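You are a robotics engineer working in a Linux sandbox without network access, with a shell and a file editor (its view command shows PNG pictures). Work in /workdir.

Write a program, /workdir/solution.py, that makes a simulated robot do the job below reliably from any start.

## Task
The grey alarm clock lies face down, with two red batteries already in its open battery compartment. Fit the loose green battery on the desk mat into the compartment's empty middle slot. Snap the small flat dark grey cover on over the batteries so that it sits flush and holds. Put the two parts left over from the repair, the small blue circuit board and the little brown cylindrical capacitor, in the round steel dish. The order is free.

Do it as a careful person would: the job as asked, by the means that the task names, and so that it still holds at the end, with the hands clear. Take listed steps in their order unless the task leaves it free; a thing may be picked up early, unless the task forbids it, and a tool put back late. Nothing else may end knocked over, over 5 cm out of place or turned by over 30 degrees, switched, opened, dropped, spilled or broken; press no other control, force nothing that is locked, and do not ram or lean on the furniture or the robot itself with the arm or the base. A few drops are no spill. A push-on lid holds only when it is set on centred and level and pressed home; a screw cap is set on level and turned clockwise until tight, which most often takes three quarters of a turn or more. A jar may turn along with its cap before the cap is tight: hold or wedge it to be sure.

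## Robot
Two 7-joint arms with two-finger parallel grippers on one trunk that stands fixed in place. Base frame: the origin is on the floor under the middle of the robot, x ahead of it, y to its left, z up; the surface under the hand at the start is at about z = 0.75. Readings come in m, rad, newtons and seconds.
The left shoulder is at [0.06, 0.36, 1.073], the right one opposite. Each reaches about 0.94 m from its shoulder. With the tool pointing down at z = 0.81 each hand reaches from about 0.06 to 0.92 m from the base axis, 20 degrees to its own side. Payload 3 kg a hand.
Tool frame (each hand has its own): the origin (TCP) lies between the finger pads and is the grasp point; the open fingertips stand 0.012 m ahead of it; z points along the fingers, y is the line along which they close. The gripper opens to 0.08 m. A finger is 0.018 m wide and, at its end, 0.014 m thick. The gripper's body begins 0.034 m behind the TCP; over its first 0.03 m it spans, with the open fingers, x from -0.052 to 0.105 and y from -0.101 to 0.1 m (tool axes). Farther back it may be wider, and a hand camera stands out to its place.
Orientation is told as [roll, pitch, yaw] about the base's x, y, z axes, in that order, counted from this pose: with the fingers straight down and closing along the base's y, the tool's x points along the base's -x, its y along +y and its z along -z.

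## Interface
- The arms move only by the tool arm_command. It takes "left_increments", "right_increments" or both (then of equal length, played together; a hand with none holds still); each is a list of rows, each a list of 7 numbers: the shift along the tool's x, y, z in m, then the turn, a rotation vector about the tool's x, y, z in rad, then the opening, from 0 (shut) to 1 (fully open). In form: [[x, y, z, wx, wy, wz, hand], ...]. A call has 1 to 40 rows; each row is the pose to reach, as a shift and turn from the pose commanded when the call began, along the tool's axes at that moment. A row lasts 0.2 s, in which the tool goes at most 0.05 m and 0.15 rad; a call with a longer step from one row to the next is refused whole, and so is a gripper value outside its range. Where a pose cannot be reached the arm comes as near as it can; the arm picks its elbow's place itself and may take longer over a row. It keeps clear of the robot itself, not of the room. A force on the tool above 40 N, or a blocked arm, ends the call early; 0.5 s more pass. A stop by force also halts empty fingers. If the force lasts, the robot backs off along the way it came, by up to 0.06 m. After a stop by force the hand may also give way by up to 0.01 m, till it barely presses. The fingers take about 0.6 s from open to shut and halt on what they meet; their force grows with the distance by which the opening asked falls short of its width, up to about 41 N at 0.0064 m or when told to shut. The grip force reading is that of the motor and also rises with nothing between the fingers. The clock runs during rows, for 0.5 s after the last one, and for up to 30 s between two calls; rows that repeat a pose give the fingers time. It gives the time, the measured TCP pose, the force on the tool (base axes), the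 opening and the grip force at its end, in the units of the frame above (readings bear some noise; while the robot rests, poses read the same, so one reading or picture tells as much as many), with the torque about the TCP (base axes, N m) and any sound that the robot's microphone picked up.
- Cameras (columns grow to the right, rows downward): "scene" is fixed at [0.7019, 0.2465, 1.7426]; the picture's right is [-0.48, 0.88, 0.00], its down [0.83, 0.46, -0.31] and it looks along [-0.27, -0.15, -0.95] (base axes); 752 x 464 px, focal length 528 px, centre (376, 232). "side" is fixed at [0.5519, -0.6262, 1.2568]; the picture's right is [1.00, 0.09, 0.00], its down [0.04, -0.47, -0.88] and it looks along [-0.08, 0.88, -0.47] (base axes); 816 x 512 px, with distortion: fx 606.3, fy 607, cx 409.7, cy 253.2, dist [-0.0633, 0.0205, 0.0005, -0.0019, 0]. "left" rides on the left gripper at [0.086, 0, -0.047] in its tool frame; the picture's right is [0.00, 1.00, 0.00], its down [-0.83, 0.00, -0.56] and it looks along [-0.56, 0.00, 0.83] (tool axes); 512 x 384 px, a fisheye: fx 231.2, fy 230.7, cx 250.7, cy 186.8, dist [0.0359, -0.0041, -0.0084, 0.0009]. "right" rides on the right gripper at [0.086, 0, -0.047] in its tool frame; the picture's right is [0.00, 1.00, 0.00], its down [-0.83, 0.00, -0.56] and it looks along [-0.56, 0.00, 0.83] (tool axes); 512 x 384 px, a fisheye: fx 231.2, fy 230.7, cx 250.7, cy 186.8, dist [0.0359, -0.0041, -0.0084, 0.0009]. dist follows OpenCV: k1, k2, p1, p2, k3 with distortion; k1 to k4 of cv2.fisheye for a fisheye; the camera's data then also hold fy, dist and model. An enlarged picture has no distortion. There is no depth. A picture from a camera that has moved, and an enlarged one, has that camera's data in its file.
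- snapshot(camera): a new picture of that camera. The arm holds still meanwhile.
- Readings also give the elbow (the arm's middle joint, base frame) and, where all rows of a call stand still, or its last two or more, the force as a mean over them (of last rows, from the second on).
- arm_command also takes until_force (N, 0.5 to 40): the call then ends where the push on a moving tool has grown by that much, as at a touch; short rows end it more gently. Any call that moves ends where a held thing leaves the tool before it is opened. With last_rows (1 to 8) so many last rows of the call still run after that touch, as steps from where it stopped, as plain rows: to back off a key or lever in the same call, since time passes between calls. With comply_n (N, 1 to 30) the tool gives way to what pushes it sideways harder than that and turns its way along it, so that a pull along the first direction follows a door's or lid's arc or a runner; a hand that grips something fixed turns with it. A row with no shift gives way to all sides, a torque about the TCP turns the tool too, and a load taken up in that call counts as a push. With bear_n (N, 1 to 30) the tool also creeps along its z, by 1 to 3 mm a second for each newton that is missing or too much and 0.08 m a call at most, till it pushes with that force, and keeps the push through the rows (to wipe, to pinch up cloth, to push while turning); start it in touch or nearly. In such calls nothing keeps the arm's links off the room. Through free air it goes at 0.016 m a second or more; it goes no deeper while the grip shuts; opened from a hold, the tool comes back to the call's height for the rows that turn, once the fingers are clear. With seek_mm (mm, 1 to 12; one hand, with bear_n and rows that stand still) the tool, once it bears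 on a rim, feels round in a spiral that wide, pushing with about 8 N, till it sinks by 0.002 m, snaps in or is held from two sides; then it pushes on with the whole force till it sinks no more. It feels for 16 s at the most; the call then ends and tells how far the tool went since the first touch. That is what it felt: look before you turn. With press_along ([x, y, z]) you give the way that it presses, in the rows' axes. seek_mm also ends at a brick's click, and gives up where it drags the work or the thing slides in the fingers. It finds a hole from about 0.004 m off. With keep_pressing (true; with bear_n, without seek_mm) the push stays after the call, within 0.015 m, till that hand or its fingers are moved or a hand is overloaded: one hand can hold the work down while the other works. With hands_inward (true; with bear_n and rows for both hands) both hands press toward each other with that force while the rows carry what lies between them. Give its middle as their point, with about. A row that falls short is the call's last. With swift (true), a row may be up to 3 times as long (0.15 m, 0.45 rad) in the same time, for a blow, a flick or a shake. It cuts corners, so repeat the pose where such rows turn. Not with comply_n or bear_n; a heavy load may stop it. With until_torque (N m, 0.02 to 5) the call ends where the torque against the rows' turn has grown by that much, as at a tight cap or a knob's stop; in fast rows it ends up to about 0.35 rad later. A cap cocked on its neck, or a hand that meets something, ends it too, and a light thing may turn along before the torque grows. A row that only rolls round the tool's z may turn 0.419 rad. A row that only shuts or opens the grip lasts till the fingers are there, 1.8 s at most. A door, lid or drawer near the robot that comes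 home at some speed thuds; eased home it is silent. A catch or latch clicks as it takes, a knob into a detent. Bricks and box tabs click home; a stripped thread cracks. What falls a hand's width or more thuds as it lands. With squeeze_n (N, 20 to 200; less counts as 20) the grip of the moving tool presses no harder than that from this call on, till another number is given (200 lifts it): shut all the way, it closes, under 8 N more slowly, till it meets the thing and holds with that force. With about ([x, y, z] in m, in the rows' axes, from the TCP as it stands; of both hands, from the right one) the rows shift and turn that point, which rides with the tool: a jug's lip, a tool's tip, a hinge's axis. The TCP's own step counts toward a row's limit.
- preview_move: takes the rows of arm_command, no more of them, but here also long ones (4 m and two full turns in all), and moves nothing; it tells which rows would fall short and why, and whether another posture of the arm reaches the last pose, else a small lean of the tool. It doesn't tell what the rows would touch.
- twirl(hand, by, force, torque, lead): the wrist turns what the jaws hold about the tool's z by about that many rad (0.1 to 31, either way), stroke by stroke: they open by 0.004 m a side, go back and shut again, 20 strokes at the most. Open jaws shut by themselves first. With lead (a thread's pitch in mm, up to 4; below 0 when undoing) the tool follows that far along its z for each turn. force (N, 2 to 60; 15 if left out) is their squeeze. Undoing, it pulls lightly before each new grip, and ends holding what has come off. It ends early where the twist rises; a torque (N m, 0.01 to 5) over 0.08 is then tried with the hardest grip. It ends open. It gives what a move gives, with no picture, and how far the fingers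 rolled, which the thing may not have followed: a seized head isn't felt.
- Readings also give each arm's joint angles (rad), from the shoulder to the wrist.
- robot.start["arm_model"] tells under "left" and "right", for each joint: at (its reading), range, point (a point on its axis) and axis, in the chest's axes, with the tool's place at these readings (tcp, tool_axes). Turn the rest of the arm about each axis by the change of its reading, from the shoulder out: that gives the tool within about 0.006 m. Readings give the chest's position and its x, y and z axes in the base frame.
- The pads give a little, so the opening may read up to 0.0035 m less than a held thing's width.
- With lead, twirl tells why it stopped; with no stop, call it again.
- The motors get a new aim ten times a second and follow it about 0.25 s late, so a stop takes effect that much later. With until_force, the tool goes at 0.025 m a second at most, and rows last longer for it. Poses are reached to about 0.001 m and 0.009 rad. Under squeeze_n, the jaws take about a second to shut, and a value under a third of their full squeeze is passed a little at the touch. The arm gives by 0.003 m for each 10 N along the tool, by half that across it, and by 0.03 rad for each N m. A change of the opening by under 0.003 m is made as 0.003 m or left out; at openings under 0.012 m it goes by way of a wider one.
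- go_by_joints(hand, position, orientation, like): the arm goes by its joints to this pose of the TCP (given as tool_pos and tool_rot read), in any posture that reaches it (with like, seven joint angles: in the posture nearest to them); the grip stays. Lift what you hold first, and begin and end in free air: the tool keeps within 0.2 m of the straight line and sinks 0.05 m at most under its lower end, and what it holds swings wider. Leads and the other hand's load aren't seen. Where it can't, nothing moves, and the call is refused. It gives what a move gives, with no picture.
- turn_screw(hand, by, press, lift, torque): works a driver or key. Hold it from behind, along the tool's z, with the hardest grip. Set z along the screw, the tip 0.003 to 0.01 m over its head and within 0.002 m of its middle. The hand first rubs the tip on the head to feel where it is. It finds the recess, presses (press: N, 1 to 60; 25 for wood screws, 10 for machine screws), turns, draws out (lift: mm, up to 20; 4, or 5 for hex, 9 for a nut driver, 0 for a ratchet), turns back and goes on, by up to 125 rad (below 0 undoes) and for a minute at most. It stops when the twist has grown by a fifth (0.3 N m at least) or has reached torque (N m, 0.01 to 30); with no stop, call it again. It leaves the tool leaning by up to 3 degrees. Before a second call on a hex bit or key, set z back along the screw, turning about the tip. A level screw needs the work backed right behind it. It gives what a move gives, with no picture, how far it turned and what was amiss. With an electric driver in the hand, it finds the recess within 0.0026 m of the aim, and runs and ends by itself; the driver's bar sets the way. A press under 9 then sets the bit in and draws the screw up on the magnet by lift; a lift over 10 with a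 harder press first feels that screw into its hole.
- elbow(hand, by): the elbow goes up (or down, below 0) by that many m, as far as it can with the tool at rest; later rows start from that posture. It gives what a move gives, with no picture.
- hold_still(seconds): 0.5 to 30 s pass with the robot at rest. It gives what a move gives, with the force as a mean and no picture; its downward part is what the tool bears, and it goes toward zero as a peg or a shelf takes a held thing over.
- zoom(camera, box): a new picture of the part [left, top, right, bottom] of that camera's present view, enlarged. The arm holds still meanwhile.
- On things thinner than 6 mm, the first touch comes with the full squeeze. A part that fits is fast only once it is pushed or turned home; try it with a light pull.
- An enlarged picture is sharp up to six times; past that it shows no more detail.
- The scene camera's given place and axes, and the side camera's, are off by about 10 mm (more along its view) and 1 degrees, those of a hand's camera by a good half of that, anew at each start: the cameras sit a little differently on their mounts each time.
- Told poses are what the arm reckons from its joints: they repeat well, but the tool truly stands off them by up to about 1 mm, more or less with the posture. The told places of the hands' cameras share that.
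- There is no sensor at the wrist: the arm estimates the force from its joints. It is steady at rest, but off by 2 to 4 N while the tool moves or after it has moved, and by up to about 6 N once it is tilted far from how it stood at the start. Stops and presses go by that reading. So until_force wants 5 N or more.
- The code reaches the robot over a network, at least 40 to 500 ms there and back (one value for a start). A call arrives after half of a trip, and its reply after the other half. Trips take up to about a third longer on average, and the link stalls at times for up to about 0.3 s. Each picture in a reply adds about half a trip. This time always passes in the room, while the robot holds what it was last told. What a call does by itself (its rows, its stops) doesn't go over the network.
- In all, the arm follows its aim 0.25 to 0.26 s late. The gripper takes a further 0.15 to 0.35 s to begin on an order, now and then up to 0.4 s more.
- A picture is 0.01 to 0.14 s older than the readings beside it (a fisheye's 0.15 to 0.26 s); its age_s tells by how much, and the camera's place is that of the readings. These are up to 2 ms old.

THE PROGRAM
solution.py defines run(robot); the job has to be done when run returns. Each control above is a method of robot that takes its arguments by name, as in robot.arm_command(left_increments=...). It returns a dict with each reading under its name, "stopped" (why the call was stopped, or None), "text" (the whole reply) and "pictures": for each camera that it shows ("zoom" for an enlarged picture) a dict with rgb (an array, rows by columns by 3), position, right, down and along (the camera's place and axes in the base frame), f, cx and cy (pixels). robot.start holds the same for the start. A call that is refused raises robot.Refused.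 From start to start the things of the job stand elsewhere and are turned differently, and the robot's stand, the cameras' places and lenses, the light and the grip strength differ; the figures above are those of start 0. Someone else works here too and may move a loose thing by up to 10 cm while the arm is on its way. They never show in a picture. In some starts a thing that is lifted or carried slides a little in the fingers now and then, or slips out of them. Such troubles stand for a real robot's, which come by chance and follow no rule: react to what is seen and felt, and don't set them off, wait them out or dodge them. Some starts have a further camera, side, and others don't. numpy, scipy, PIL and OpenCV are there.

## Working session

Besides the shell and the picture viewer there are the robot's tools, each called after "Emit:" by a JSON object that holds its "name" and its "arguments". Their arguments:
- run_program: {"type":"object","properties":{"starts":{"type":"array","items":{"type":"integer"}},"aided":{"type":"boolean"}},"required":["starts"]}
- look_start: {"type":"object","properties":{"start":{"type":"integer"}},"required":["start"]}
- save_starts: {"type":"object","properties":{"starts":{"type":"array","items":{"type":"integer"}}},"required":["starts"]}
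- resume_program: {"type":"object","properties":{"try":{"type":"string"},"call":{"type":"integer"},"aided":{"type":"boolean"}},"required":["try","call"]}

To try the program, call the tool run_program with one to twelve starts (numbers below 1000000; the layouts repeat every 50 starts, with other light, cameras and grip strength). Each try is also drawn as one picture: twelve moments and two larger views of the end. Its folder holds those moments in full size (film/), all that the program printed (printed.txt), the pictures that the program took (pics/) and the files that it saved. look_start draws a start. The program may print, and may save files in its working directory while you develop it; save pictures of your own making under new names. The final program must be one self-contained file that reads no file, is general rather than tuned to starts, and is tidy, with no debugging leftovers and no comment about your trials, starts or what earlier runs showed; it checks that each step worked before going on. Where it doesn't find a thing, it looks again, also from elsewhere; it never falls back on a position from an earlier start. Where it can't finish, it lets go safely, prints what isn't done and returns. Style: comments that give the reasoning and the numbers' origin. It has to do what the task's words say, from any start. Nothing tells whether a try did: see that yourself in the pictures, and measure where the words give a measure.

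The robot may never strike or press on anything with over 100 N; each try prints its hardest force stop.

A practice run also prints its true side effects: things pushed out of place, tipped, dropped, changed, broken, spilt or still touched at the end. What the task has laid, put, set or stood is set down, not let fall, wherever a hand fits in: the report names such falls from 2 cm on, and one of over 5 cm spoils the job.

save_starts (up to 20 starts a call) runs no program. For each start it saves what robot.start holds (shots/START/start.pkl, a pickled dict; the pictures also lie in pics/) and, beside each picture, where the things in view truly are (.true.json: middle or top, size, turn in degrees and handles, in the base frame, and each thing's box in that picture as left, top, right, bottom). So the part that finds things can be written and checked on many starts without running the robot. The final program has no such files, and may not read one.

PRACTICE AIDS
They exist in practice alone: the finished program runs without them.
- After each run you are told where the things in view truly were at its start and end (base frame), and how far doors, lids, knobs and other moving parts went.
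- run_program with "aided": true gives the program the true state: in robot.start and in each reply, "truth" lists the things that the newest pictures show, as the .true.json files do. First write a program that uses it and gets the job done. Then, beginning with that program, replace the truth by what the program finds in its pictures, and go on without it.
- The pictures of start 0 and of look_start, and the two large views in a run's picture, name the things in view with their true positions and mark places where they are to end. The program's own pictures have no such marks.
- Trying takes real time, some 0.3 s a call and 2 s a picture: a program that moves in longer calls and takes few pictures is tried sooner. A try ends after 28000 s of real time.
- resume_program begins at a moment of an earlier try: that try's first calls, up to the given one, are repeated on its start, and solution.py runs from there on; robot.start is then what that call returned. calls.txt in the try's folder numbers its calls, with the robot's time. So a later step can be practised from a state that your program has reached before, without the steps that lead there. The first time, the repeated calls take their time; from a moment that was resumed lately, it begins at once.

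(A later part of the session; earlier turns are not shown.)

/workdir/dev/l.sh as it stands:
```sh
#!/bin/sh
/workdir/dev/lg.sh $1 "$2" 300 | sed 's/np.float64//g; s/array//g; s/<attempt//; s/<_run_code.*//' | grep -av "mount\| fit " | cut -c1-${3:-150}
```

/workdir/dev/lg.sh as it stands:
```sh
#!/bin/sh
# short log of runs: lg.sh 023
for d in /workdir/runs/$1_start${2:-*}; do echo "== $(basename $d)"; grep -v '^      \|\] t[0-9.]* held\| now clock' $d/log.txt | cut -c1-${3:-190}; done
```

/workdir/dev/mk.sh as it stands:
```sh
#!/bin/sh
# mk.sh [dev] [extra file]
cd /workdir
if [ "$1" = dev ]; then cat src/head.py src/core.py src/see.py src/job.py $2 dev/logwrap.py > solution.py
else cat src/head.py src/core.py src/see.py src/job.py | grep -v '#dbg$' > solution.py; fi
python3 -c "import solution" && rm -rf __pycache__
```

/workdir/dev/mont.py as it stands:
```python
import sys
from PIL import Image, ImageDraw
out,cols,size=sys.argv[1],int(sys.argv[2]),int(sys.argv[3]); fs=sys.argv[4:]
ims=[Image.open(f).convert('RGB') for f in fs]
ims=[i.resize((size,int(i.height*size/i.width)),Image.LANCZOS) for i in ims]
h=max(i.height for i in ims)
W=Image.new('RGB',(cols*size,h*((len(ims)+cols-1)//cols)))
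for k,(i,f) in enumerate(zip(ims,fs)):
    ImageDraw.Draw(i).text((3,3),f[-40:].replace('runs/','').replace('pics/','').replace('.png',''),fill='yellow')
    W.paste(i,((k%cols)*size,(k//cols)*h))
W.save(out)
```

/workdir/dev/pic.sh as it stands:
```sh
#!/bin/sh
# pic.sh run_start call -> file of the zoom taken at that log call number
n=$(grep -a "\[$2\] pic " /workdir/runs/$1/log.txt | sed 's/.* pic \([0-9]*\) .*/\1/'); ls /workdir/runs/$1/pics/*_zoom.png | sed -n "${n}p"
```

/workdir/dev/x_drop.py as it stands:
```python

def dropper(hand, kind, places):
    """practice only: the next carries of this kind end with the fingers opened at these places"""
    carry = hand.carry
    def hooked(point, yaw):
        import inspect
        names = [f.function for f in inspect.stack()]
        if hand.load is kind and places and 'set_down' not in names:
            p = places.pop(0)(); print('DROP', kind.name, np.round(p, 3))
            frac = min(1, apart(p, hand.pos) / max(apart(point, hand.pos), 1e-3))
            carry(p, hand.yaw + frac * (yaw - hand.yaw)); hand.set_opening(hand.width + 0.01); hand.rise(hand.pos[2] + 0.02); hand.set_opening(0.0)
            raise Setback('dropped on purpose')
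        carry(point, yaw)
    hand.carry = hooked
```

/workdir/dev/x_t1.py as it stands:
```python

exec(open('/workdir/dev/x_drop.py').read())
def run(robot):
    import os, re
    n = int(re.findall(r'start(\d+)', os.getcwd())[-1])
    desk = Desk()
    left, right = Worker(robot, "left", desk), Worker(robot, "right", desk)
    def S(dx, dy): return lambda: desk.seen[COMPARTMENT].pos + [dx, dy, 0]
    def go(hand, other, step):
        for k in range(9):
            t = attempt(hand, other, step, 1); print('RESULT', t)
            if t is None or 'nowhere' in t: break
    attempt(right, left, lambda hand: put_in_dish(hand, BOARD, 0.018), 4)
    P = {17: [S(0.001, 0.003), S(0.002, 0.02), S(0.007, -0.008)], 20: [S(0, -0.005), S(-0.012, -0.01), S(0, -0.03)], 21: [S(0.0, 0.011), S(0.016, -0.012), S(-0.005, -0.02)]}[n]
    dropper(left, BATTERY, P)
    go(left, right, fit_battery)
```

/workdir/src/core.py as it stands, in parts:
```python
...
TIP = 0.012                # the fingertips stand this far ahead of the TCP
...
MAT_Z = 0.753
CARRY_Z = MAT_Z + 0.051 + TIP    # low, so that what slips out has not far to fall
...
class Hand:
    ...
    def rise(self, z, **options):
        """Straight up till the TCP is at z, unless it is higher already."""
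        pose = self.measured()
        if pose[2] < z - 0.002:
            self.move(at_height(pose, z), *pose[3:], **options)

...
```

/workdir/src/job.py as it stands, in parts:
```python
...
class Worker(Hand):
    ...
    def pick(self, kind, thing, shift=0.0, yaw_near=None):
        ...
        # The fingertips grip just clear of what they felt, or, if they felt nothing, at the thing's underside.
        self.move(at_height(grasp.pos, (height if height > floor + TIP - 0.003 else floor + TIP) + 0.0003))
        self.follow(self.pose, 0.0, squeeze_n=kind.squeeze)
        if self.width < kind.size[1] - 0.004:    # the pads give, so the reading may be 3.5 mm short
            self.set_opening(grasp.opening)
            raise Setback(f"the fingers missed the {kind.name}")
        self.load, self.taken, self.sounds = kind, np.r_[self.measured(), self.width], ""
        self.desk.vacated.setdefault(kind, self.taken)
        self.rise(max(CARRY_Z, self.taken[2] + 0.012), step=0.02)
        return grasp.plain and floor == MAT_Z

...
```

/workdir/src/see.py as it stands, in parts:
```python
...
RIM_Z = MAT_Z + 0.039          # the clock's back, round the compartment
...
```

```bash
cd /workdir; for s in 20 21; do dev/l.sh 032 $s 150 | grep -av "glance.*0\.[7-9]"| sed -n 9,28p;  grep -a "held bat" runs/032_start$s/log.txt | grep -a take_battery_out | cut -c1-130 | head -3; done
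python3 - <<'E'
p='/workdir/src/job.py'; s=open(p).read()
a="""        self.rise(max(CARRY_Z, self.taken[2] + 0.012), step=0.02)
"""
b="""        # A thing that lay aslant hangs below the fingertips: down to the mat, or 13 mm into the compartment.
        self.rise(self.taken[2] + (0.024 if floor == RIM_Z else CARRY_Z - TIP - MAT_Z), step=0.02)
"""
assert a in s
open(p,'w').write(s.replace(a,b))
E
dev/mk.sh dev dev/x_t1.py
```

```text
[60]    glance dish (([ 3., -4., 28.]), (0.0), 0.23)
[62]    dish floor 0.0004
[104]    grasp battery [ 0.5221 -0.235   0.7582] turn 0 open 0.0165 True room 0.1 floor 0.753
[110]    touch 0.7531
[113] DROP battery [0.603 0.171 0.792]
    [116] t184.3 JUMP bat [0.604, 0.181, 0.79] -96.0 18 [0.779, 0.802] from [0.604, 0.182, 0.808] set_opening<hooked<approach_slot<lay_battery<fit_bat
[118] SETBACK dropped on purpose
[119] RESULT dropped on purpose
[121]    battery [ 5.2 -2.3] 2.7
[128]    grasp battery [0.6064 0.1961 0.7972] turn 0 open 0.0165 True room 0.1 floor 0.792
[132]    touch 0.7923
    [136] t211.2 JUMP clock [0.537, -0.091, 0.772] -114.0 0 [0.753, 0.792] from [0.607, 0.194, 0.772] settle<carry<hooked<set_down<put_battery_aside
    [136] t211.2 JUMP cap [0.482, -0.241, 0.759] 160.0 0 [0.753, 0.765] from [0.553, -0.065, 0.759] settle<carry<hooked<set_down<put_battery_aside
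    [138] t214.4 SLID bat [-18.   -0.    8.6  -0.1   5.    0.3   9.2] [0.533, -0.13, 0.797] [0.79, 0.804] touch<set_down<put_battery_aside<take_batter
[150]    grasp battery [ 0.5226 -0.1299  0.796 ] turn 0 open 0.0165 True room 0.1 floor 0.792
[154]    touch 0.7922
    [156] t237.3 now cap [0.481, -0.244, 0.759] 160.0 0 [0.753, 0.765] from [0.482, -0.241, 0.759] pick<take_battery<lay_battery<fit_battery<go
    [162] t245.7 JUMP bat [0.587, -0.135, 0.758] -7.0 121 [0.751, 0.765] from [0.561, -0.13, 0.799] set_opening<release<set_down<put_battery_aside<tak
[172]    grasp battery [ 0.598  -0.1361  0.7582] turn 0 open 0.0165 True room 0.0152 floor 0.753
[179]    touch 0.7532
    [134] t207.1 held bat [-16.5   0.   14.1   0.1  19.    0.2   9.2] [0.605, 0.18, 0.79] [0.778, 0.802] pick<take_battery_out<tak
    [135] t208.1 held bat [-16.4   0.6  13.9   0.1  19.    0.2   9.2] [0.605, 0.18, 0.802] [0.79, 0.814] rise<pick<take_battery_ou
    [139] t215.8 held bat [-18.2  -0.3   8.4  -0.1   4.    0.4   9.2] [0.533, -0.13, 0.797] [0.79, 0.804] touch<set_down<put_batte
    [92] t127.3 JUMP bat [0.653, 0.289, 0.792] -95.0 23 [0.779, 0.806] from [0.654, 0.297, 0.808] set_opening<hooked<approach_slot<lay_battery<fit_bat
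[94] SETBACK dropped on purpose
[95] RESULT dropped on purpose
[97]    battery [13.5  0.4] 2.2
[104]    grasp battery [0.6543 0.3037 0.7972] turn 0 open 0.0165 True room 0.1 floor 0.792
[108]    touch 0.7922
    [112] t151.7 JUMP clock [0.5, -0.141, 0.772] -84.0 0 [0.753, 0.792] from [0.655, 0.296, 0.772] settle<carry<hooked<set_down<put_battery_aside
    [112] t151.7 JUMP cap [0.389, -0.232, 0.015] -66.0 56 [0.002, 0.028] from [0.522, 0.019, 0.759] settle<carry<hooked<set_down<put_battery_aside
    [112] ODD settle<carry<hooked<set_down<put_battery_aside ['heard: thud']
    [117] t157.6 SLID bat [-16.   -0.5  10.5   0.5  18.   -0.2   9.5] [0.489, -0.171, 0.8] [0.788, 0.811] touch<set_down<put_battery_aside<take_batter
    [118] t159.3 now bat [0.494, -0.167, 0.794] -69.0 41 [0.785, 0.802] from [0.489, -0.171, 0.8] set_opening<release<set_down<put_battery_aside<take_
    [119] t160.7 now bat [0.499, -0.166, 0.792] -78.0 60 [0.785, 0.799] from [0.494, -0.167, 0.794] rise<release<set_down<put_battery_aside<take_batte
[128]    grasp battery [ 0.5021 -0.1756  0.7913] turn 0 open 0.0165 True room 0.1 floor 0.792
[132]    touch 0.792
[148]    grasp battery [ 0.4846 -0.157   0.7969] turn 0 open 0.0165 True room 0.1 floor 0.792
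    [152] t199.7 now bat [0.484, -0.146, 0.797] -75.0 93 [0.789, 0.804] from [0.481, -0.146, 0.797] touch<pick<take_battery<lay_battery<fit_battery
[152]    touch 0.7921
[161] SETBACK the battery could not be taken the right way
[162] RESULT the battery could not be taken the right way
[190]    grasp battery [ 0.4796 -0.1292  0.7972] turn 0 open 0.0165 True room 0.1 floor 0.792
    [110] t146.6 held bat [-15.5   0.8  12.4   1.4  23.   -0.2   9.5] [0.655, 0.288, 0.792] [0.779, 0.805] pick<take_battery_out<t
    [111] t147.4 held bat [-15.5   0.2  12.3   1.4  23.   -0.3   9.5] [0.654, 0.288, 0.804] [0.791, 0.817] rise<pick<take_battery_
    [114] t153.8 held bat [-15.    0.5  11.7   0.4  21.   -0.2   9.5] [0.489, -0.17, 0.802] [0.789, 0.815] touch<set_down<put_batt
```

Emit:
{"name": "run_program", "arguments": {"starts": [17,20,21], "aided": true}}

```text
start 17: the program ran to its end; ended at 1371 s after 916 calls; force stops 0; side effects: clock was pushed out of place; flat brush was pushed out of place; board was pushed out of place; cell old was pushed out of place; ribbon was pushed out of place; picture: runs/033_start17/film.png
truly, at the start (base frame, m): small battery middle [0.44, -0.141, 0.758], turned -106.0 degrees; centre clock battery slot top [0.553, 0.225, 0.779], turned -95.0 degrees; alarm clock middle [0.555, 0.246, 0.772], turned -95.0 degrees; salvaged circuit board middle [0.508, -0.169, 0.757], turned -120.0 degrees; steel parts dish middle [0.63, -0.1, 0.774], turned -90.0 degrees; capacitor middle [0.513, -0.02, 0.759], turned 64.0 degrees; keypad enter key middle [0.618, 0.037, 0.782], slid to -0.0 (shut 0.0, open 0.004); keypad plus key middle [0.656, 0.036, 0.782], slid to -0.0 (shut 0.0, open 0.004); test lead plug middle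 [0.436, 0.29, 0.787], turned -5.0 degrees; keypad period key middle [0.609, 0.056, 0.782], slid to -0.0 (shut 0.0, open 0.004); test lead plug middle [0.435, 0.277, 0.787], turned -5.0 degrees; keypad three key middle [0.628, 0.056, 0.782], slid to -0.0 (shut 0.0, open 0.004); range dial middle [0.431, 0.325, 0.783], turned to 135.0 degrees (shut 0.0, open 270.0); menu mouse button middle [0.535, 0.044, 0.775], slid to -0.0 (shut 0.0, open 0.001); keypad minus key middle [0.684, 0.035, 0.782], slid to -0.0 (shut 0.0, open 0.004); keypad six key middle [0.647, 0.055, 0.782], slid to -0.0 (shut 0.0, open 0.004)
truly, at the end (base frame, m): small battery middle [0.575, 0.14, 0.788], turned -99.0 degrees; centre clock battery slot top [0.573, 0.14, 0.779], turned -92.0 degrees; alarm clock middle [0.573, 0.161, 0.772], turned -92.0 degrees; salvaged circuit board middle [0.648, -0.096, 0.771], turned 99.0 degrees; steel parts dish middle [0.63, -0.1, 0.774], turned -90.0 degrees; capacitor middle [0.513, -0.02, 0.759], turned 64.0 degrees; rear battery spring middle [0.583, 0.116, 0.784], slid to 0.0011 (shut 0.0, open 0.003); near battery spring middle [0.56, 0.117, 0.784], slid to 0.0011 (shut 0.0, open 0.003); small battery middle [0.585, 0.14, 0.784], turned -92.0 degrees; small battery middle [0.56, 0.141, 0.784], turned -92.0 degrees; centre battery spring middle [0.573, 0.164, 0.784], slid to -0.0 (shut 0.0, open 0.003); right key middle [0.626, 0.118, 0.782], slid to -0.0 (shut 0.0, open 0.004); down key middle [0.626, 0.137, 0.782], slid to -0.0 (shut 0.0, open 0.004); ribbon cable middle [0.535, 0.161, 0.777], its own corners [[0.535, 0.17, 0.762], [0.526, 0.155, 0.762], [0.546, 0.151, 0.788], [0.546, 0.168, 0.788]], 50% lying open; left key middle [0.627, 0.156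, 0.782], slid to -0.0 (shut 0.0, open 0.004); keypad zero key middle [0.625, 0.085, 0.782], slid to -0.0 (shut 0.0, open 0.004)
truly, parts that move: keypad enter key slides from 0 (shut) to 4 (open) mm: -0 at the start, -0 to -0 on the way, -0 at the end; keypad plus key slides from 0 (shut) to 4 (open) mm: -0 at the start, -0 to -0 on the way, -0 at the end; keypad period key slides from 0 (shut) to 4 (open) mm: -0 at the start, -0 to -0 on the way, -0 at the end; keypad three key slides from 0 (shut) to 4 (open) mm: -0 at the start, -0 to -0 on the way, -0 at the end; range dial turns from 0 (shut) to 270 (open) degrees: 135 at the start, 135 to 135 on the way, 135 at the end; menu mouse button slides from 0 (shut) to 1 (open) mm: -0 at the start, -0 to -0 on the way, -0 at the end; keypad minus key slides from 0 (shut) to 4 (open) mm: -0 at the start, -0 to -0 on the way, -0 at the end; keypad six key slides from 0 (shut) to 4 (open) mm: -0 at the start, -0 to -0 on the way, -0 at the end

start 20: the program ran to its end; ended at 1231 s after 750 calls; force stops 0; side effects: clock was pushed out of place; cell old was pushed out of place; ribbon was pushed out of place; picture: runs/033_start20/film.png
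truly, at the start (base frame, m): small battery middle [0.511, -0.238, 0.758], turned 12.0 degrees; centre clock battery slot top [0.603, 0.175, 0.779], turned -95.0 degrees; alarm clock middle [0.605, 0.196, 0.772], turned -95.0 degrees; salvaged circuit board middle [0.57, -0.224, 0.757], turned -177.0 degrees; steel parts dish middle [0.706, -0.163, 0.774], turned -8.0 degrees; capacitor middle [0.553, -0.065, 0.759], turned -151.0 degrees; small battery middle [0.591, 0.177, 0.785], turned -92.0 degrees; ribbon cable middle [0.567, 0.196, 0.777], its own corners [[0.564, 0.204, 0.762], [0.564, 0.187, 0.762], [0.577, 0.188, 0.788], [0.578, 0.205, 0.788]], 53% lying open; test lead plug middle [0.485, 0.227, 0.787], turned -5.0 degrees; test lead plug middle [0.486, 0.24, 0.787], turned -5.0 degrees; small battery middle [0.614, 0.175, 0.785], turned -92.0 degrees; range dial middle [0.481, 0.275, 0.783], turned to 135.0 degrees (shut 0.0, open 270.0); second alt key middle [0.665, 0.204, 0.782], slid to -0.0 (shut 0.0, open 0.004); fn key middle [0.664, 0.18, 0.782], slid to -0.0 (shut 0.0, open 0.004); space key middle [0.667, 0.275, 0.782], slid to -0.0 (shut 0.0, open 0.004); clock circuit board middle [0.549, 0.19, 0.757], turned -90.0 degrees
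truly, at the end (base frame, m): small battery middle [0.616, 0.119, 0.784], turned -92.0 degrees; centre clock battery slot top [0.615, 0.119, 0.779], turned -92.0 degrees; alarm clock middle [0.616, 0.14, 0.772], turned -92.0 degrees; salvaged circuit board middle [0.724, -0.162, 0.771], turned 92.0 degrees; steel parts dish middle [0.706, -0.163, 0.774], turned -8.0 degrees; capacitor middle [0.553, -0.064, 0.759], turned -151.0 degrees; rear battery spring middle [0.626, 0.095, 0.784], slid to 0.0011 (shut 0.0, open 0.003); near battery spring middle [0.603, 0.096, 0.784], slid to 0.0011 (shut 0.0, open 0.003); main mouse button middle [0.586, 0.027, 0.775], slid to -0.0 (shut 0.0, open 0.001); keypad zero key middle [0.665, 0.036, 0.782], slid to -0.0 (shut 0.0, open 0.004); right key middle [0.666, 0.069, 0.782], slid to -0.0 (shut 0.0, open 0.004); scroll wheel middle [0.581, 0.011, 0.777], turned to 0.0 degrees (shut 0.0, open 360.0); forward thumb button middle [0.566, 0.04, 0.774], slid to -0.0 (shut 0.0, open 0.001); down key middle [0.667, 0.088, 0.782], slid to -0.0 (shut 0.0, open 0.004); keypad period key middle [0.664, 0.007, 0.782], slid to -0.0 (shut 0.0, open 0.004); small battery middle [0.628, 0.12, 0.784], turned -92.0 degrees
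truly, parts that move: range dial turns from 0 (shut) to 270 (open) degrees: 135 at the start, 135 to 135 on the way, 135 at the end; second alt key slides from 0 (shut) to 4 (open) mm: -0 at the start, -0 to -0 on the way, -0 at the end; fn key slides from 0 (shut) to 4 (open) mm: -0 at the start, -0 to -0 on the way, -0 at the end; space key slides from 0 (shut) to 4 (open) mm: -0 at the start, -0 to -0 on the way, -0 at the end; menu mouse button slides from 0 (shut) to 1 (open) mm: -0 at the start, -0 to -0 on the way, -0 at the end; scroll wheel turns from 0 (shut) to 360 (open) degrees: -0 at the start, -0 to -0 on the way, 0 at the end; keypad enter key slides from 0 (shut) to 4 (open) mm: -0 at the start, -0 to -0 on the way, -0 at the end; keypad period key slides from 0 (shut) to 4 (open) mm: -0 at the start, -0 to -0 on the way, -0 at the end

start 21: the program ran to its end; ended at 369 s after 259 calls; force stops 0; side effects: none; picture: runs/033_start21/film.png
truly, at the start (base frame, m): small battery middle [0.517, -0.026, 0.758], turned 13.0 degrees; centre clock battery slot top [0.653, 0.275, 0.779], turned -95.0 degrees; alarm clock middle [0.655, 0.296, 0.772], turned -95.0 degrees; salvaged circuit board middle [0.485, -0.155, 0.757], turned 107.0 degrees; steel parts dish middle [0.735, -0.06, 0.774], turned 151.0 degrees; capacitor middle [0.522, 0.019, 0.759], turned 179.0 degrees; range dial middle [0.531, 0.375, 0.783], turned to 135.0 degrees (shut 0.0, open 270.0); test lead plug middle [0.536, 0.34, 0.787], turned -5.0 degrees; test lead plug middle [0.535, 0.326, 0.787], turned -5.0 degrees; multimeter middle [0.531, 0.379, 0.766], turned -5.0 degrees; test probe middle [0.607, 0.371, 0.759], turned -88.0 degrees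; ribbon cable middle [0.617, 0.296, 0.777], its own corners [[0.614, 0.304, 0.762], [0.614, 0.287, 0.762], [0.627, 0.287, 0.788], [0.628, 0.304, 0.788]], 53% lying open; clock circuit board middle [0.599, 0.289, 0.757], turned -90.0 degrees; small battery middle [0.641, 0.277, 0.785], turned -92.0 degrees; computer power button middle [0.755, -0.453, 1.121], slid to -0.0 (shut 0.0, open 0.002); small battery middle [0.664, 0.274, 0.785], turned -92.0 degrees
truly, at the end (base frame, m): small battery middle [0.648, 0.268, 0.796], turned -95.0 degrees; centre clock battery slot top [0.662, 0.274, 0.779], turned -92.0 degrees; alarm clock middle [0.662, 0.295, 0.772], turned -92.0 degrees; salvaged circuit board middle [0.753, -0.059, 0.771], turned 99.0 degrees; steel parts dish middle [0.735, -0.06, 0.774], turned 151.0 degrees; capacitor middle [0.522, 0.019, 0.759], turned 179.0 degrees; computer mouse middle [0.597, 0.111, 0.773], turned -91.0 degrees; scroll wheel middle [0.631, 0.11, 0.777], turned to -0.0 degrees (shut 0.0, open 360.0); menu mouse button middle [0.635, 0.094, 0.775], slid to -0.0 (shut 0.0, open 0.001); main mouse button middle [0.636, 0.126, 0.775], slid to -0.0 (shut 0.0, open 0.001); test probe middle [0.524, 0.201, 0.759], turned 79.0 degrees; flat brush middle [0.629, 0.206, 0.774], turned 171.0 degrees; keypad period key middle [0.709, 0.106, 0.782], slid to -0.0 (shut 0.0, open 0.004); keypad enter key middle [0.718, 0.087, 0.782], slid to -0.0 (shut 0.0, open 0.004); keypad zero key middle [0.71, 0.135, 0.782], slid to -0.0 (shut 0.0, open 0.004); keypad three key middle [0.728, 0.106, 0.782], slid to -0.0 (shut 0.0, open 0.004)
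truly, parts that move: range dial turns from 0 (shut) to 270 (open) degrees: 135 at the start, 135 to 135 on the way, 135 at the end; computer power button slides from 0 (shut) to 2 (open) mm: -0 at the start, -0 to -0 on the way, -0 at the end; monitor power button slides from 0 (shut) to 2 (open) mm: -0 at the start, -0 to -0 on the way, -0 at the end; keypad enter key slides from 0 (shut) to 4 (open) mm: -0 at the start, -0 to -0 on the way, -0 at the end; keypad plus key slides from 0 (shut) to 4 (open) mm: -0 at the start, -0 to -0 on the way, -0 at the end; menu mouse button slides from 0 (shut) to 1 (open) mm: -0 at the start, -0 to -0 on the way, -0 at the end; scroll wheel turns from 0 (shut) to 360 (open) degrees: -0 at the start, -0 to -0 on the way, -0 at the end; main mouse button slides from 0 (shut) to 1 (open) mm: -0 at the start, -0 to -0 on the way, -0 at the end
```

```bash
cd /workdir; for s in 17 20 21; do dev/l.sh 033 $s 130 | grep -av "glance\|RESULT\| press \| touch 0\|now bat"| sed -n 4,62p; done
```

```text
[41]    grasp circuit board [ 0.5081 -0.1683  0.755 ] turn 0 open 0.038 True room 0.0317 floor 0.753
[54]    dish floor 0.0006
[93]    grasp battery [ 0.4373 -0.1513  0.7582] turn 0 open 0.0165 True room 0.1 floor 0.753
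[102] DROP battery [0.553 0.229 0.792]
    [105] t148.7 JUMP bat [0.553, 0.232, 0.791] -95.0 19 [0.779, 0.803] from [0.554, 0.24, 0.809] set_opening<hooked<approach_slot
[107] SETBACK dropped on purpose
[110]    battery [ 6.8 -0.7] 3.6
[117]    grasp battery [0.5543 0.2473 0.7972] turn 0 open 0.0165 True room 0.1 floor 0.792
    [130] t183.5 SLID bat [-16.    0.4  11.4  -0.6  13.    0.1   9.2] [0.501, -0.183, 0.763] [0.753, 0.773] touch<set_down<put_bat
[141]    grasp battery [ 0.4957 -0.191   0.7582] turn 0 open 0.0165 True room 0.0074 floor 0.753
[150] DROP battery [0.554 0.246 0.792]
    [153] t214.0 JUMP bat [0.555, 0.257, 0.797] -95.0 0 [0.792, 0.802] from [0.555, 0.257, 0.809] set_opening<hooked<approach_slot
[155] SETBACK dropped on purpose
[165]    grasp battery [0.5542 0.2467 0.7965] turn 0 open 0.0165 True room 0.1 floor 0.792
[185]    grasp battery [ 0.5072 -0.168   0.7582] turn 0 open 0.0165 True room 0.0289 floor 0.753
[194] DROP battery [0.559 0.218 0.792]
    [197] t275.4 JUMP bat [0.556, 0.227, 0.789] -105.0 16 [0.778, 0.8] from [0.561, 0.229, 0.81] set_opening<hooked<approach_slot<
[199] SETBACK dropped on purpose
[202]    battery [ 1.5 -3.3] -9.2
[216]    battery [-0.8 -2.8] -6.0
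[236]    battery [-0.8 -3.1] -6.6
[256]    battery [ 0.1 -2.7] -6.3
[277]    battery [-0.4 -2.9] -6.3
[297]    battery [-0.7 -2.8] -6.4
[310]    grasp battery [0.5576 0.1958 0.7972] turn 0 open 0.0165 True room 0.1 floor 0.792
[318] SETBACK the fingers missed the battery
[321]    battery [-0.5 -2.9] -6.3
[335]    battery [-0.8 -2.8] -6.7
[356]    battery [-0.8 -3. ] -6.2
[376]    battery [-0.8 -2.9] -6.3
[396]    battery [-0.8 -3.1] -6.5
[416]    battery [-0.8 -2.9] -6.5
[429]    grasp battery [0.5606 0.1792 0.7972] turn 0 open 0.0165 True room 0.1 floor 0.792
[437] SETBACK the fingers missed the battery
[440]    battery [-0.6 -3.1] -5.9
[454]    battery [-0.8 -3.1] -6.1
[475]    battery [-0.8 -3.1] -5.8
[495]    battery [-1.  -3.1] -6.0
[515]    battery [-0.7 -3.2] -5.9
[536]    battery [-0.7 -3.1] -5.9
[549]    grasp battery [0.5662 0.1659 0.7972] turn 0 open 0.0165 True room 0.1 floor 0.792
[557] SETBACK the fingers missed the battery
[560]    battery [-0.7 -3.1] -5.7
[574]    battery [-0.7 -3.2] -5.8
[594]    battery [-0.8 -3.2] -5.8
[614]    battery [-0.7 -3.2] -6.2
[634]    battery [-0.2 -3.2] -5.4
[654]    battery [-1.1 -3.1] -6.1
[667]    grasp battery [0.5671 0.1528 0.7972] turn 0 open 0.0165 True room 0.1 floor 0.792
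[675] SETBACK the fingers missed the battery
[678]    battery [-0.7 -3. ] -5.8
[692]    battery [-0.7 -3. ] -6.2
[713]    battery [-0.7 -3.1] -5.9
[733]    battery [-0.8 -3.1] -6.1
[753]    battery [-0.7 -3.2] -5.9
[774]    battery [-0.7 -3. ] -5.8
[787]    grasp battery [0.5706 0.1398 0.7972] turn 0 open 0.0165 True room 0.1 floor 0.792
[795] SETBACK the fingers missed the battery
[798]    battery [-0.7 -3.1] -5.5
[43]    dish floor 0.002
[83]    grasp battery [ 0.5219 -0.235   0.7582] turn 0 open 0.0165 True room 0.1 floor 0.753
[92] DROP battery [0.603 0.171 0.792]
    [95] t156.9 JUMP bat [0.604, 0.181, 0.791] -95.0 18 [0.779, 0.802] from [0.604, 0.182, 0.807] set_opening<hooked<approach_slot
[97] SETBACK dropped on purpose
[100]    battery [ 5.3 -1.8] 2.8
[107]    grasp battery [0.6059 0.1962 0.7972] turn 0 open 0.0165 True room 0.1 floor 0.792
    [118] t193.8 SLID bat [-17.1   0.2   9.5  -0.    7.   -0.1   9.2] [0.553, -0.225, 0.763] [0.755, 0.77] touch<set_down<put_batt
    [120] t197.1 SLID bat [-17.7   0.2   7.4   0.4   2.    0.2   9.2] [0.552, -0.225, 0.758] [0.753, 0.763] touch<set_down<put_bat
[131]    grasp battery [ 0.5416 -0.2247  0.7582] turn 0 open 0.0165 True room 0.1 floor 0.753
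[140] DROP battery [0.591 0.165 0.792]
    [143] t230.3 JUMP bat [0.608, 0.175, 0.788] -100.0 169 [0.779, 0.797] from [0.592, 0.177, 0.809] set_opening<hooked<approach_s
[145] SETBACK dropped on purpose
[148]    battery [-0.4 -2.9] -4.9
[162]    battery [-1.1 -2.8] -5.3
[182]    battery [-0.6 -3. ] -5.9
[203]    battery [-1. -3.] -5.6
[224]    battery [-1.1 -2.7] -6.7
[245]    battery [-0.8 -2.7] -6.6
[259]    grasp battery [0.6059 0.139  0.7972] turn 0 open 0.0165 True room 0.1 floor 0.792
[267] SETBACK the fingers missed the battery
[270]    battery [-0.7 -2.9] -6.2
[284]    battery [-0.7 -2.9] -5.7
[304]    battery [-0.6 -2.8] -5.9
[324]    battery [-1.  -2.7] -6.3
[344]    battery [-0.2 -2.9] -5.8
[364]    battery [-0.8 -2.6] -6.9
[377]    grasp battery [0.6072 0.1278 0.7972] turn 0 open 0.0165 True room 0.1 floor 0.792
[385] SETBACK the fingers missed the battery
[388]    battery [-0.7 -2.6] -6.7
[402]    battery [-0.7 -2.7] -6.3
[423]    battery [-0.7 -2.7] -6.7
[444]    battery [-0.8 -2.8] -6.6
[465]    battery [-0.8 -2.8] -6.1
[485]    battery [-0.7 -2.8] -6.3
[498]    grasp battery [0.6122 0.1164 0.7972] turn 0 open 0.0165 True room 0.1 floor 0.792
[506] SETBACK the fingers missed the battery
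[509]    battery [-0.7 -2.4] -7.2
[523]    battery [-0.9 -2.7] -6.5
[543]    battery [-0.7 -2.8] -6.5
[563]    battery [-0.5 -2.6] -6.4
[583]    battery [-0.7 -2.8] -6.3
[603]    battery [-0.6 -2.7] -6.7
[617]    grasp battery [0.6186 0.1363 0.7972] turn 0 open 0.0165 True room 0.1 floor 0.792
    [626] t1039.3 JUMP bat [0.562, -0.224, 0.775] -175.0 139 [0.757, 0.793] from [0.616, 0.121, 0.812] settle<carry<hooked<set_dow
    [627] t1039.9 JUMP bat [0.569, -0.223, 0.758] -175.0 179 [0.753, 0.763] from [0.562, -0.224, 0.775] settle<carry<hooked<set_do
    [627] ODD settle<carry<hooked<set_down<put_battery_aside ['stopped in row 1 (left hand): the held thing left the tool; the com
[627] SETBACK stopped in row 1 (left hand): the held thing left the tool; the commanded pose is now the 
[637]    grasp battery [ 0.5586 -0.224   0.7582] turn 0 open 0.0165 True room 0.0739 floor 0.753
[646] DROP battery [0.614 0.091 0.792]
    [649] t1074.7 JUMP bat [0.616, 0.11, 0.792] -89.0 159 [0.779, 0.804] from [0.614, 0.102, 0.808] set_opening<hooked<approach_sl
[651] SETBACK dropped on purpose
[654]    battery [-10.4  -2.9] 2.0
[661]    grasp battery [0.6165 0.0952 0.7972] turn 0 open 0.0165 True room 0.1 floor 0.792
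[684]    grasp battery [ 0.5713 -0.224   0.7582] turn 0 open 0.0165 True room 0.0649 floor 0.753
    [694] t1141.1 SLID bat [ 10.6  -0.2   9.2  -0.2 177.    0.    8.9] [0.612, 0.069, 0.807] [0.801, 0.813] settle<carry<hooked<ap
[701]    lay short 0.0
[707]    battery [-1.8 -0.6] -0.5
[721]    battery [-0.1 -0.7] -0.5
[81]    grasp battery [ 0.5277 -0.0236  0.7582] turn 0 open 0.0165 True room 0.0153 floor 0.753
[90] DROP battery [0.653 0.287 0.792]
    [93] t128.9 JUMP bat [0.653, 0.288, 0.792] -95.0 23 [0.779, 0.805] from [0.654, 0.297, 0.809] set_opening<hooked<approach_slot
[95] SETBACK dropped on purpose
[98]    battery [12.9  0.5] 2.1
[105]    grasp battery [0.6552 0.3037 0.7972] turn 0 open 0.0165 True room 0.1 floor 0.792
[128]    grasp battery [ 0.4888 -0.1699  0.7582] turn 90 open 0.0505 False room 0.0176 floor 0.753
    [138] t190.3 SLID bat [-0.5 -0.2  7.3 90.   0.   0.  43.7] [0.483, -0.156, 0.81] [0.805, 0.815] settle<carry<hooked<set_down<p
    [139] t191.1 SLID bat [ -0.5   0.3   7.4 -89.4   0.   -0.2  43.7] [0.484, -0.156, 0.809] [0.804, 0.814] settle<carry<hooked<se
[150]    grasp battery [ 0.4947 -0.1528  0.7582] turn 0 open 0.0165 True room 0.0231 floor 0.753
[159] DROP battery [0.669 0.264 0.792]
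[164] SETBACK dropped on purpose
[167]    battery [  1. -18.] -0.5
[174]    grasp battery [0.6727 0.2913 0.7972] turn 0 open 0.0165 True room 0.1 floor 0.792
    [183] t256.5 SLID bat [-17.2  -0.4   7.9   0.7  31.    0.2   9.5] [0.488, -0.172, 0.82] [0.813, 0.828] settle<carry<hooked<set
[196]    grasp battery [ 0.4886 -0.1719  0.7582] turn 90 open 0.0505 False room 0.0172 floor 0.753
[218]    grasp battery [ 0.4943 -0.1527  0.7582] turn 0 open 0.0165 True room 0.0337 floor 0.753
[227] DROP battery [0.648 0.255 0.792]
    [230] t331.6 JUMP bat [0.648, 0.268, 0.796] -95.0 30 [0.787, 0.804] from [0.648, 0.268, 0.809] set_opening<hooked<approach_slo
[232] SETBACK dropped on purpose
[259] SETBACK the battery compartment is nowhere to be seen
calls 259 pics 68 t 368.4 cpu 7
```

```bash
cd /workdir; dev/l.sh 033 17 130 | grep -a " press \|now bat\|JUMP bat" | sed -n 3,16p;  dev/l.sh 033 20 130 | grep -a " press \|now bat\|JUMP bat" | sed -n 2,12p; grep -ah "   press " runs/02[3-9]*/log.txt runs/03[01]*/log.txt | awk '{print $3, $4}' | sort | uniq -c | awk '{printf "%s/%s x%s, ", $2,$3,$1}'; python3 dev/mont.py tmp/a.png 3 520 $(dev/pic.sh 033_start17 202) $(dev/pic.sh 033_start17 236) $(dev/pic.sh 033_start20 182) 
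```

```text
    [153] t214.0 JUMP bat [0.555, 0.257, 0.797] -95.0 0 [0.792, 0.802] from [0.555, 0.257, 0.809] set_opening<hooked<approach_slot
    [197] t275.4 JUMP bat [0.556, 0.227, 0.789] -105.0 16 [0.778, 0.8] from [0.561, 0.229, 0.81] set_opening<hooked<approach_slot<
    [207] t289.6 now bat [0.556, 0.223, 0.788] -102.0 10 [0.779, 0.797] from [0.556, 0.227, 0.789] pinch<fit_battery<go
[221]    press 0.794 0.794 [0.3 0.6 0.8]
    [227] t319.8 now bat [0.556, 0.22, 0.788] -102.0 11 [0.778, 0.797] from [0.556, 0.223, 0.788] pinch<fit_battery<go
    [233] t328.4 now bat [0.556, 0.217, 0.788] -102.0 11 [0.778, 0.797] from [0.556, 0.22, 0.788] pinch<fit_battery<go
[241]    press 0.7941 0.7941 [-0.5  1.3  1. ]
    [248] t351.6 now bat [0.558, 0.215, 0.787] -102.0 12 [0.778, 0.797] from [0.556, 0.217, 0.788] pinch<fit_battery<go
    [252] t357.2 now bat [0.559, 0.219, 0.788] -102.0 12 [0.778, 0.797] from [0.558, 0.215, 0.787] pinch<fit_battery<go
[262]    press 0.7939 0.7932 [-3.9  1.3 18.3]
    [269] t383.7 now bat [0.559, 0.216, 0.788] -102.0 11 [0.778, 0.797] from [0.559, 0.219, 0.788] pinch<fit_battery<go
[282]    press 0.7942 0.7942 [-1.8  2.8  1.1]
    [288] t412.6 now bat [0.56, 0.213, 0.788] -102.0 12 [0.778, 0.797] from [0.559, 0.216, 0.788] pinch<fit_battery<go
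[302]    press 0.7942 0.7942 [-1.2  0.3  2.1]
    [143] t230.3 JUMP bat [0.608, 0.175, 0.788] -100.0 169 [0.779, 0.797] from [0.592, 0.177, 0.809] set_opening<hooked<approach_s
    [158] t253.4 now bat [0.609, 0.169, 0.788] -100.0 170 [0.779, 0.797] from [0.608, 0.175, 0.788] pinch<fit_battery<go
[167]    press 0.794 0.794 [ 0.  -0.6  1.4]
[188]    press 0.7938 0.7935 [-0.2  2.1 19.5]
    [194] t313.5 now bat [0.609, 0.166, 0.788] -101.0 170 [0.778, 0.797] from [0.609, 0.169, 0.788] pinch<fit_battery<go
    [200] t322.7 now bat [0.608, 0.163, 0.788] -101.0 169 [0.778, 0.797] from [0.609, 0.166, 0.788] pinch<fit_battery<go
[209]    press 0.7939 0.7932 [-2.6  1.3 17.9]
    [220] t356.3 now bat [0.609, 0.158, 0.787] -102.0 169 [0.778, 0.797] from [0.608, 0.163, 0.788] pinch<fit_battery<go
[230]    press 0.7937 0.7931 [-3.2  2.5 19.1]
    [237] t385.0 now bat [0.609, 0.155, 0.788] -102.0 168 [0.778, 0.797] from [0.609, 0.158, 0.787] pinch<fit_battery<go
[251]    press 0.7939 0.7935 [-0.1 -0.3 19.3]
0.7892/0.7891 x2, 0.7893/0.7891 x1, 0.7893/0.7893 x1, 0.7894/ x1, 0.7894/0.7892 x1, 0.7895/0.7893 x1, 0.7895/0.7895 x1, 0.7896/ x2, 0.7896/0.7895 x1, 0.7898/0.7893 x1, 0.7898/0.7897 x1, 0.7899/0.7894 x1, 0.7901/0.7899 x1, 0.7902/0.7892 x1, 0.7902/0.7895 x1, 0.7902/0.7897 x1, 0.7903/ x1, 0.7903/0.7898 x1, 0.7904/0.7893 x1, 0.7904/0.7895 x1, 0.7905/ x1, 0.7905/0.7895 x1, 0.791/0.7902 x1, 0.7912/0.7908 x1, 0.7967/0.7967 x1, 0.7968/ x2, 0.7968/0.7968 x3, 0.7968999999999999/ x2, 0.7969/0.7969 x4, 0.797/ x1, 0.797/0.797 x4, 0.7971/0.7971 x3, 0.7972/0.7972 x1, 0.7974/0.7974 x1, 0.7975/0.7975 x1, 0.7976/0.7976 x1, 0.7978/0.7978 x1, 0.798/0.798 x1, 0.8006/ x1, 0.8017/ x1, 
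```

View /workdir/tmp/a.png

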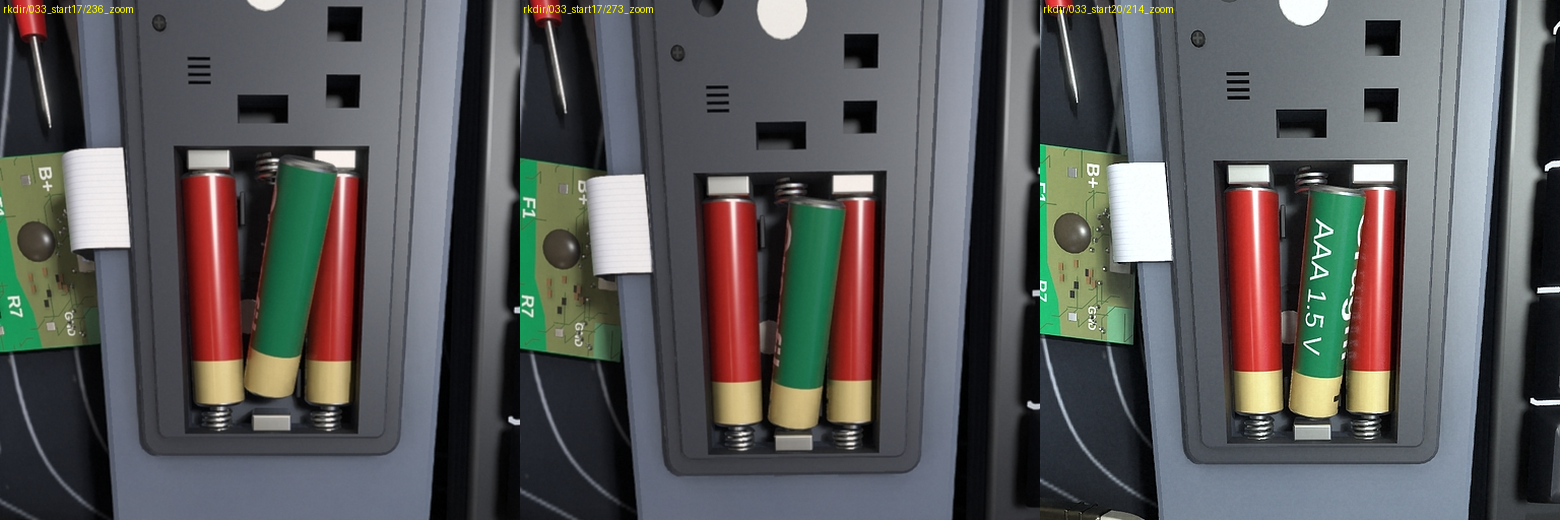

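```bash
cd /workdir; ls; ls dev src; wc -l src/*; cat dev/mk.sh
```

```text
dev
pics
runs
shots
solution.py
src
start0
tmp
dev:
base.py
cal1.py
collect.py
ds.py
e1.py
e10.py
e11.py
e12.py
e13.py
e14.py
e15.py
e2.py
e3.py
e4.py
e5.py
e6.py
e7.py
e8.py
e9.py
ev.py
ev2.py
geo.py
l.sh
lg.sh
logwrap.py
map.py
mk.sh
mkset.py
mont.py
pic.sh
summ.py
x_drop.py
x_lean.py
x_stereo.py
x_t1.py

src:
core.py
head.py
job.py
see.py
  307 src/core.py
    0 src/head.py
  564 src/job.py
  268 src/see.py
 1139 total
#!/bin/sh
# mk.sh [dev] [extra file]
cd /workdir
if [ "$1" = dev ]; then cat src/head.py src/core.py src/see.py src/job.py $2 dev/logwrap.py > solution.py
else cat src/head.py src/core.py src/see.py src/job.py | grep -v '#dbg$' > solution.py; fi
python3 -c "import solution" && rm -rf __pycache__
```

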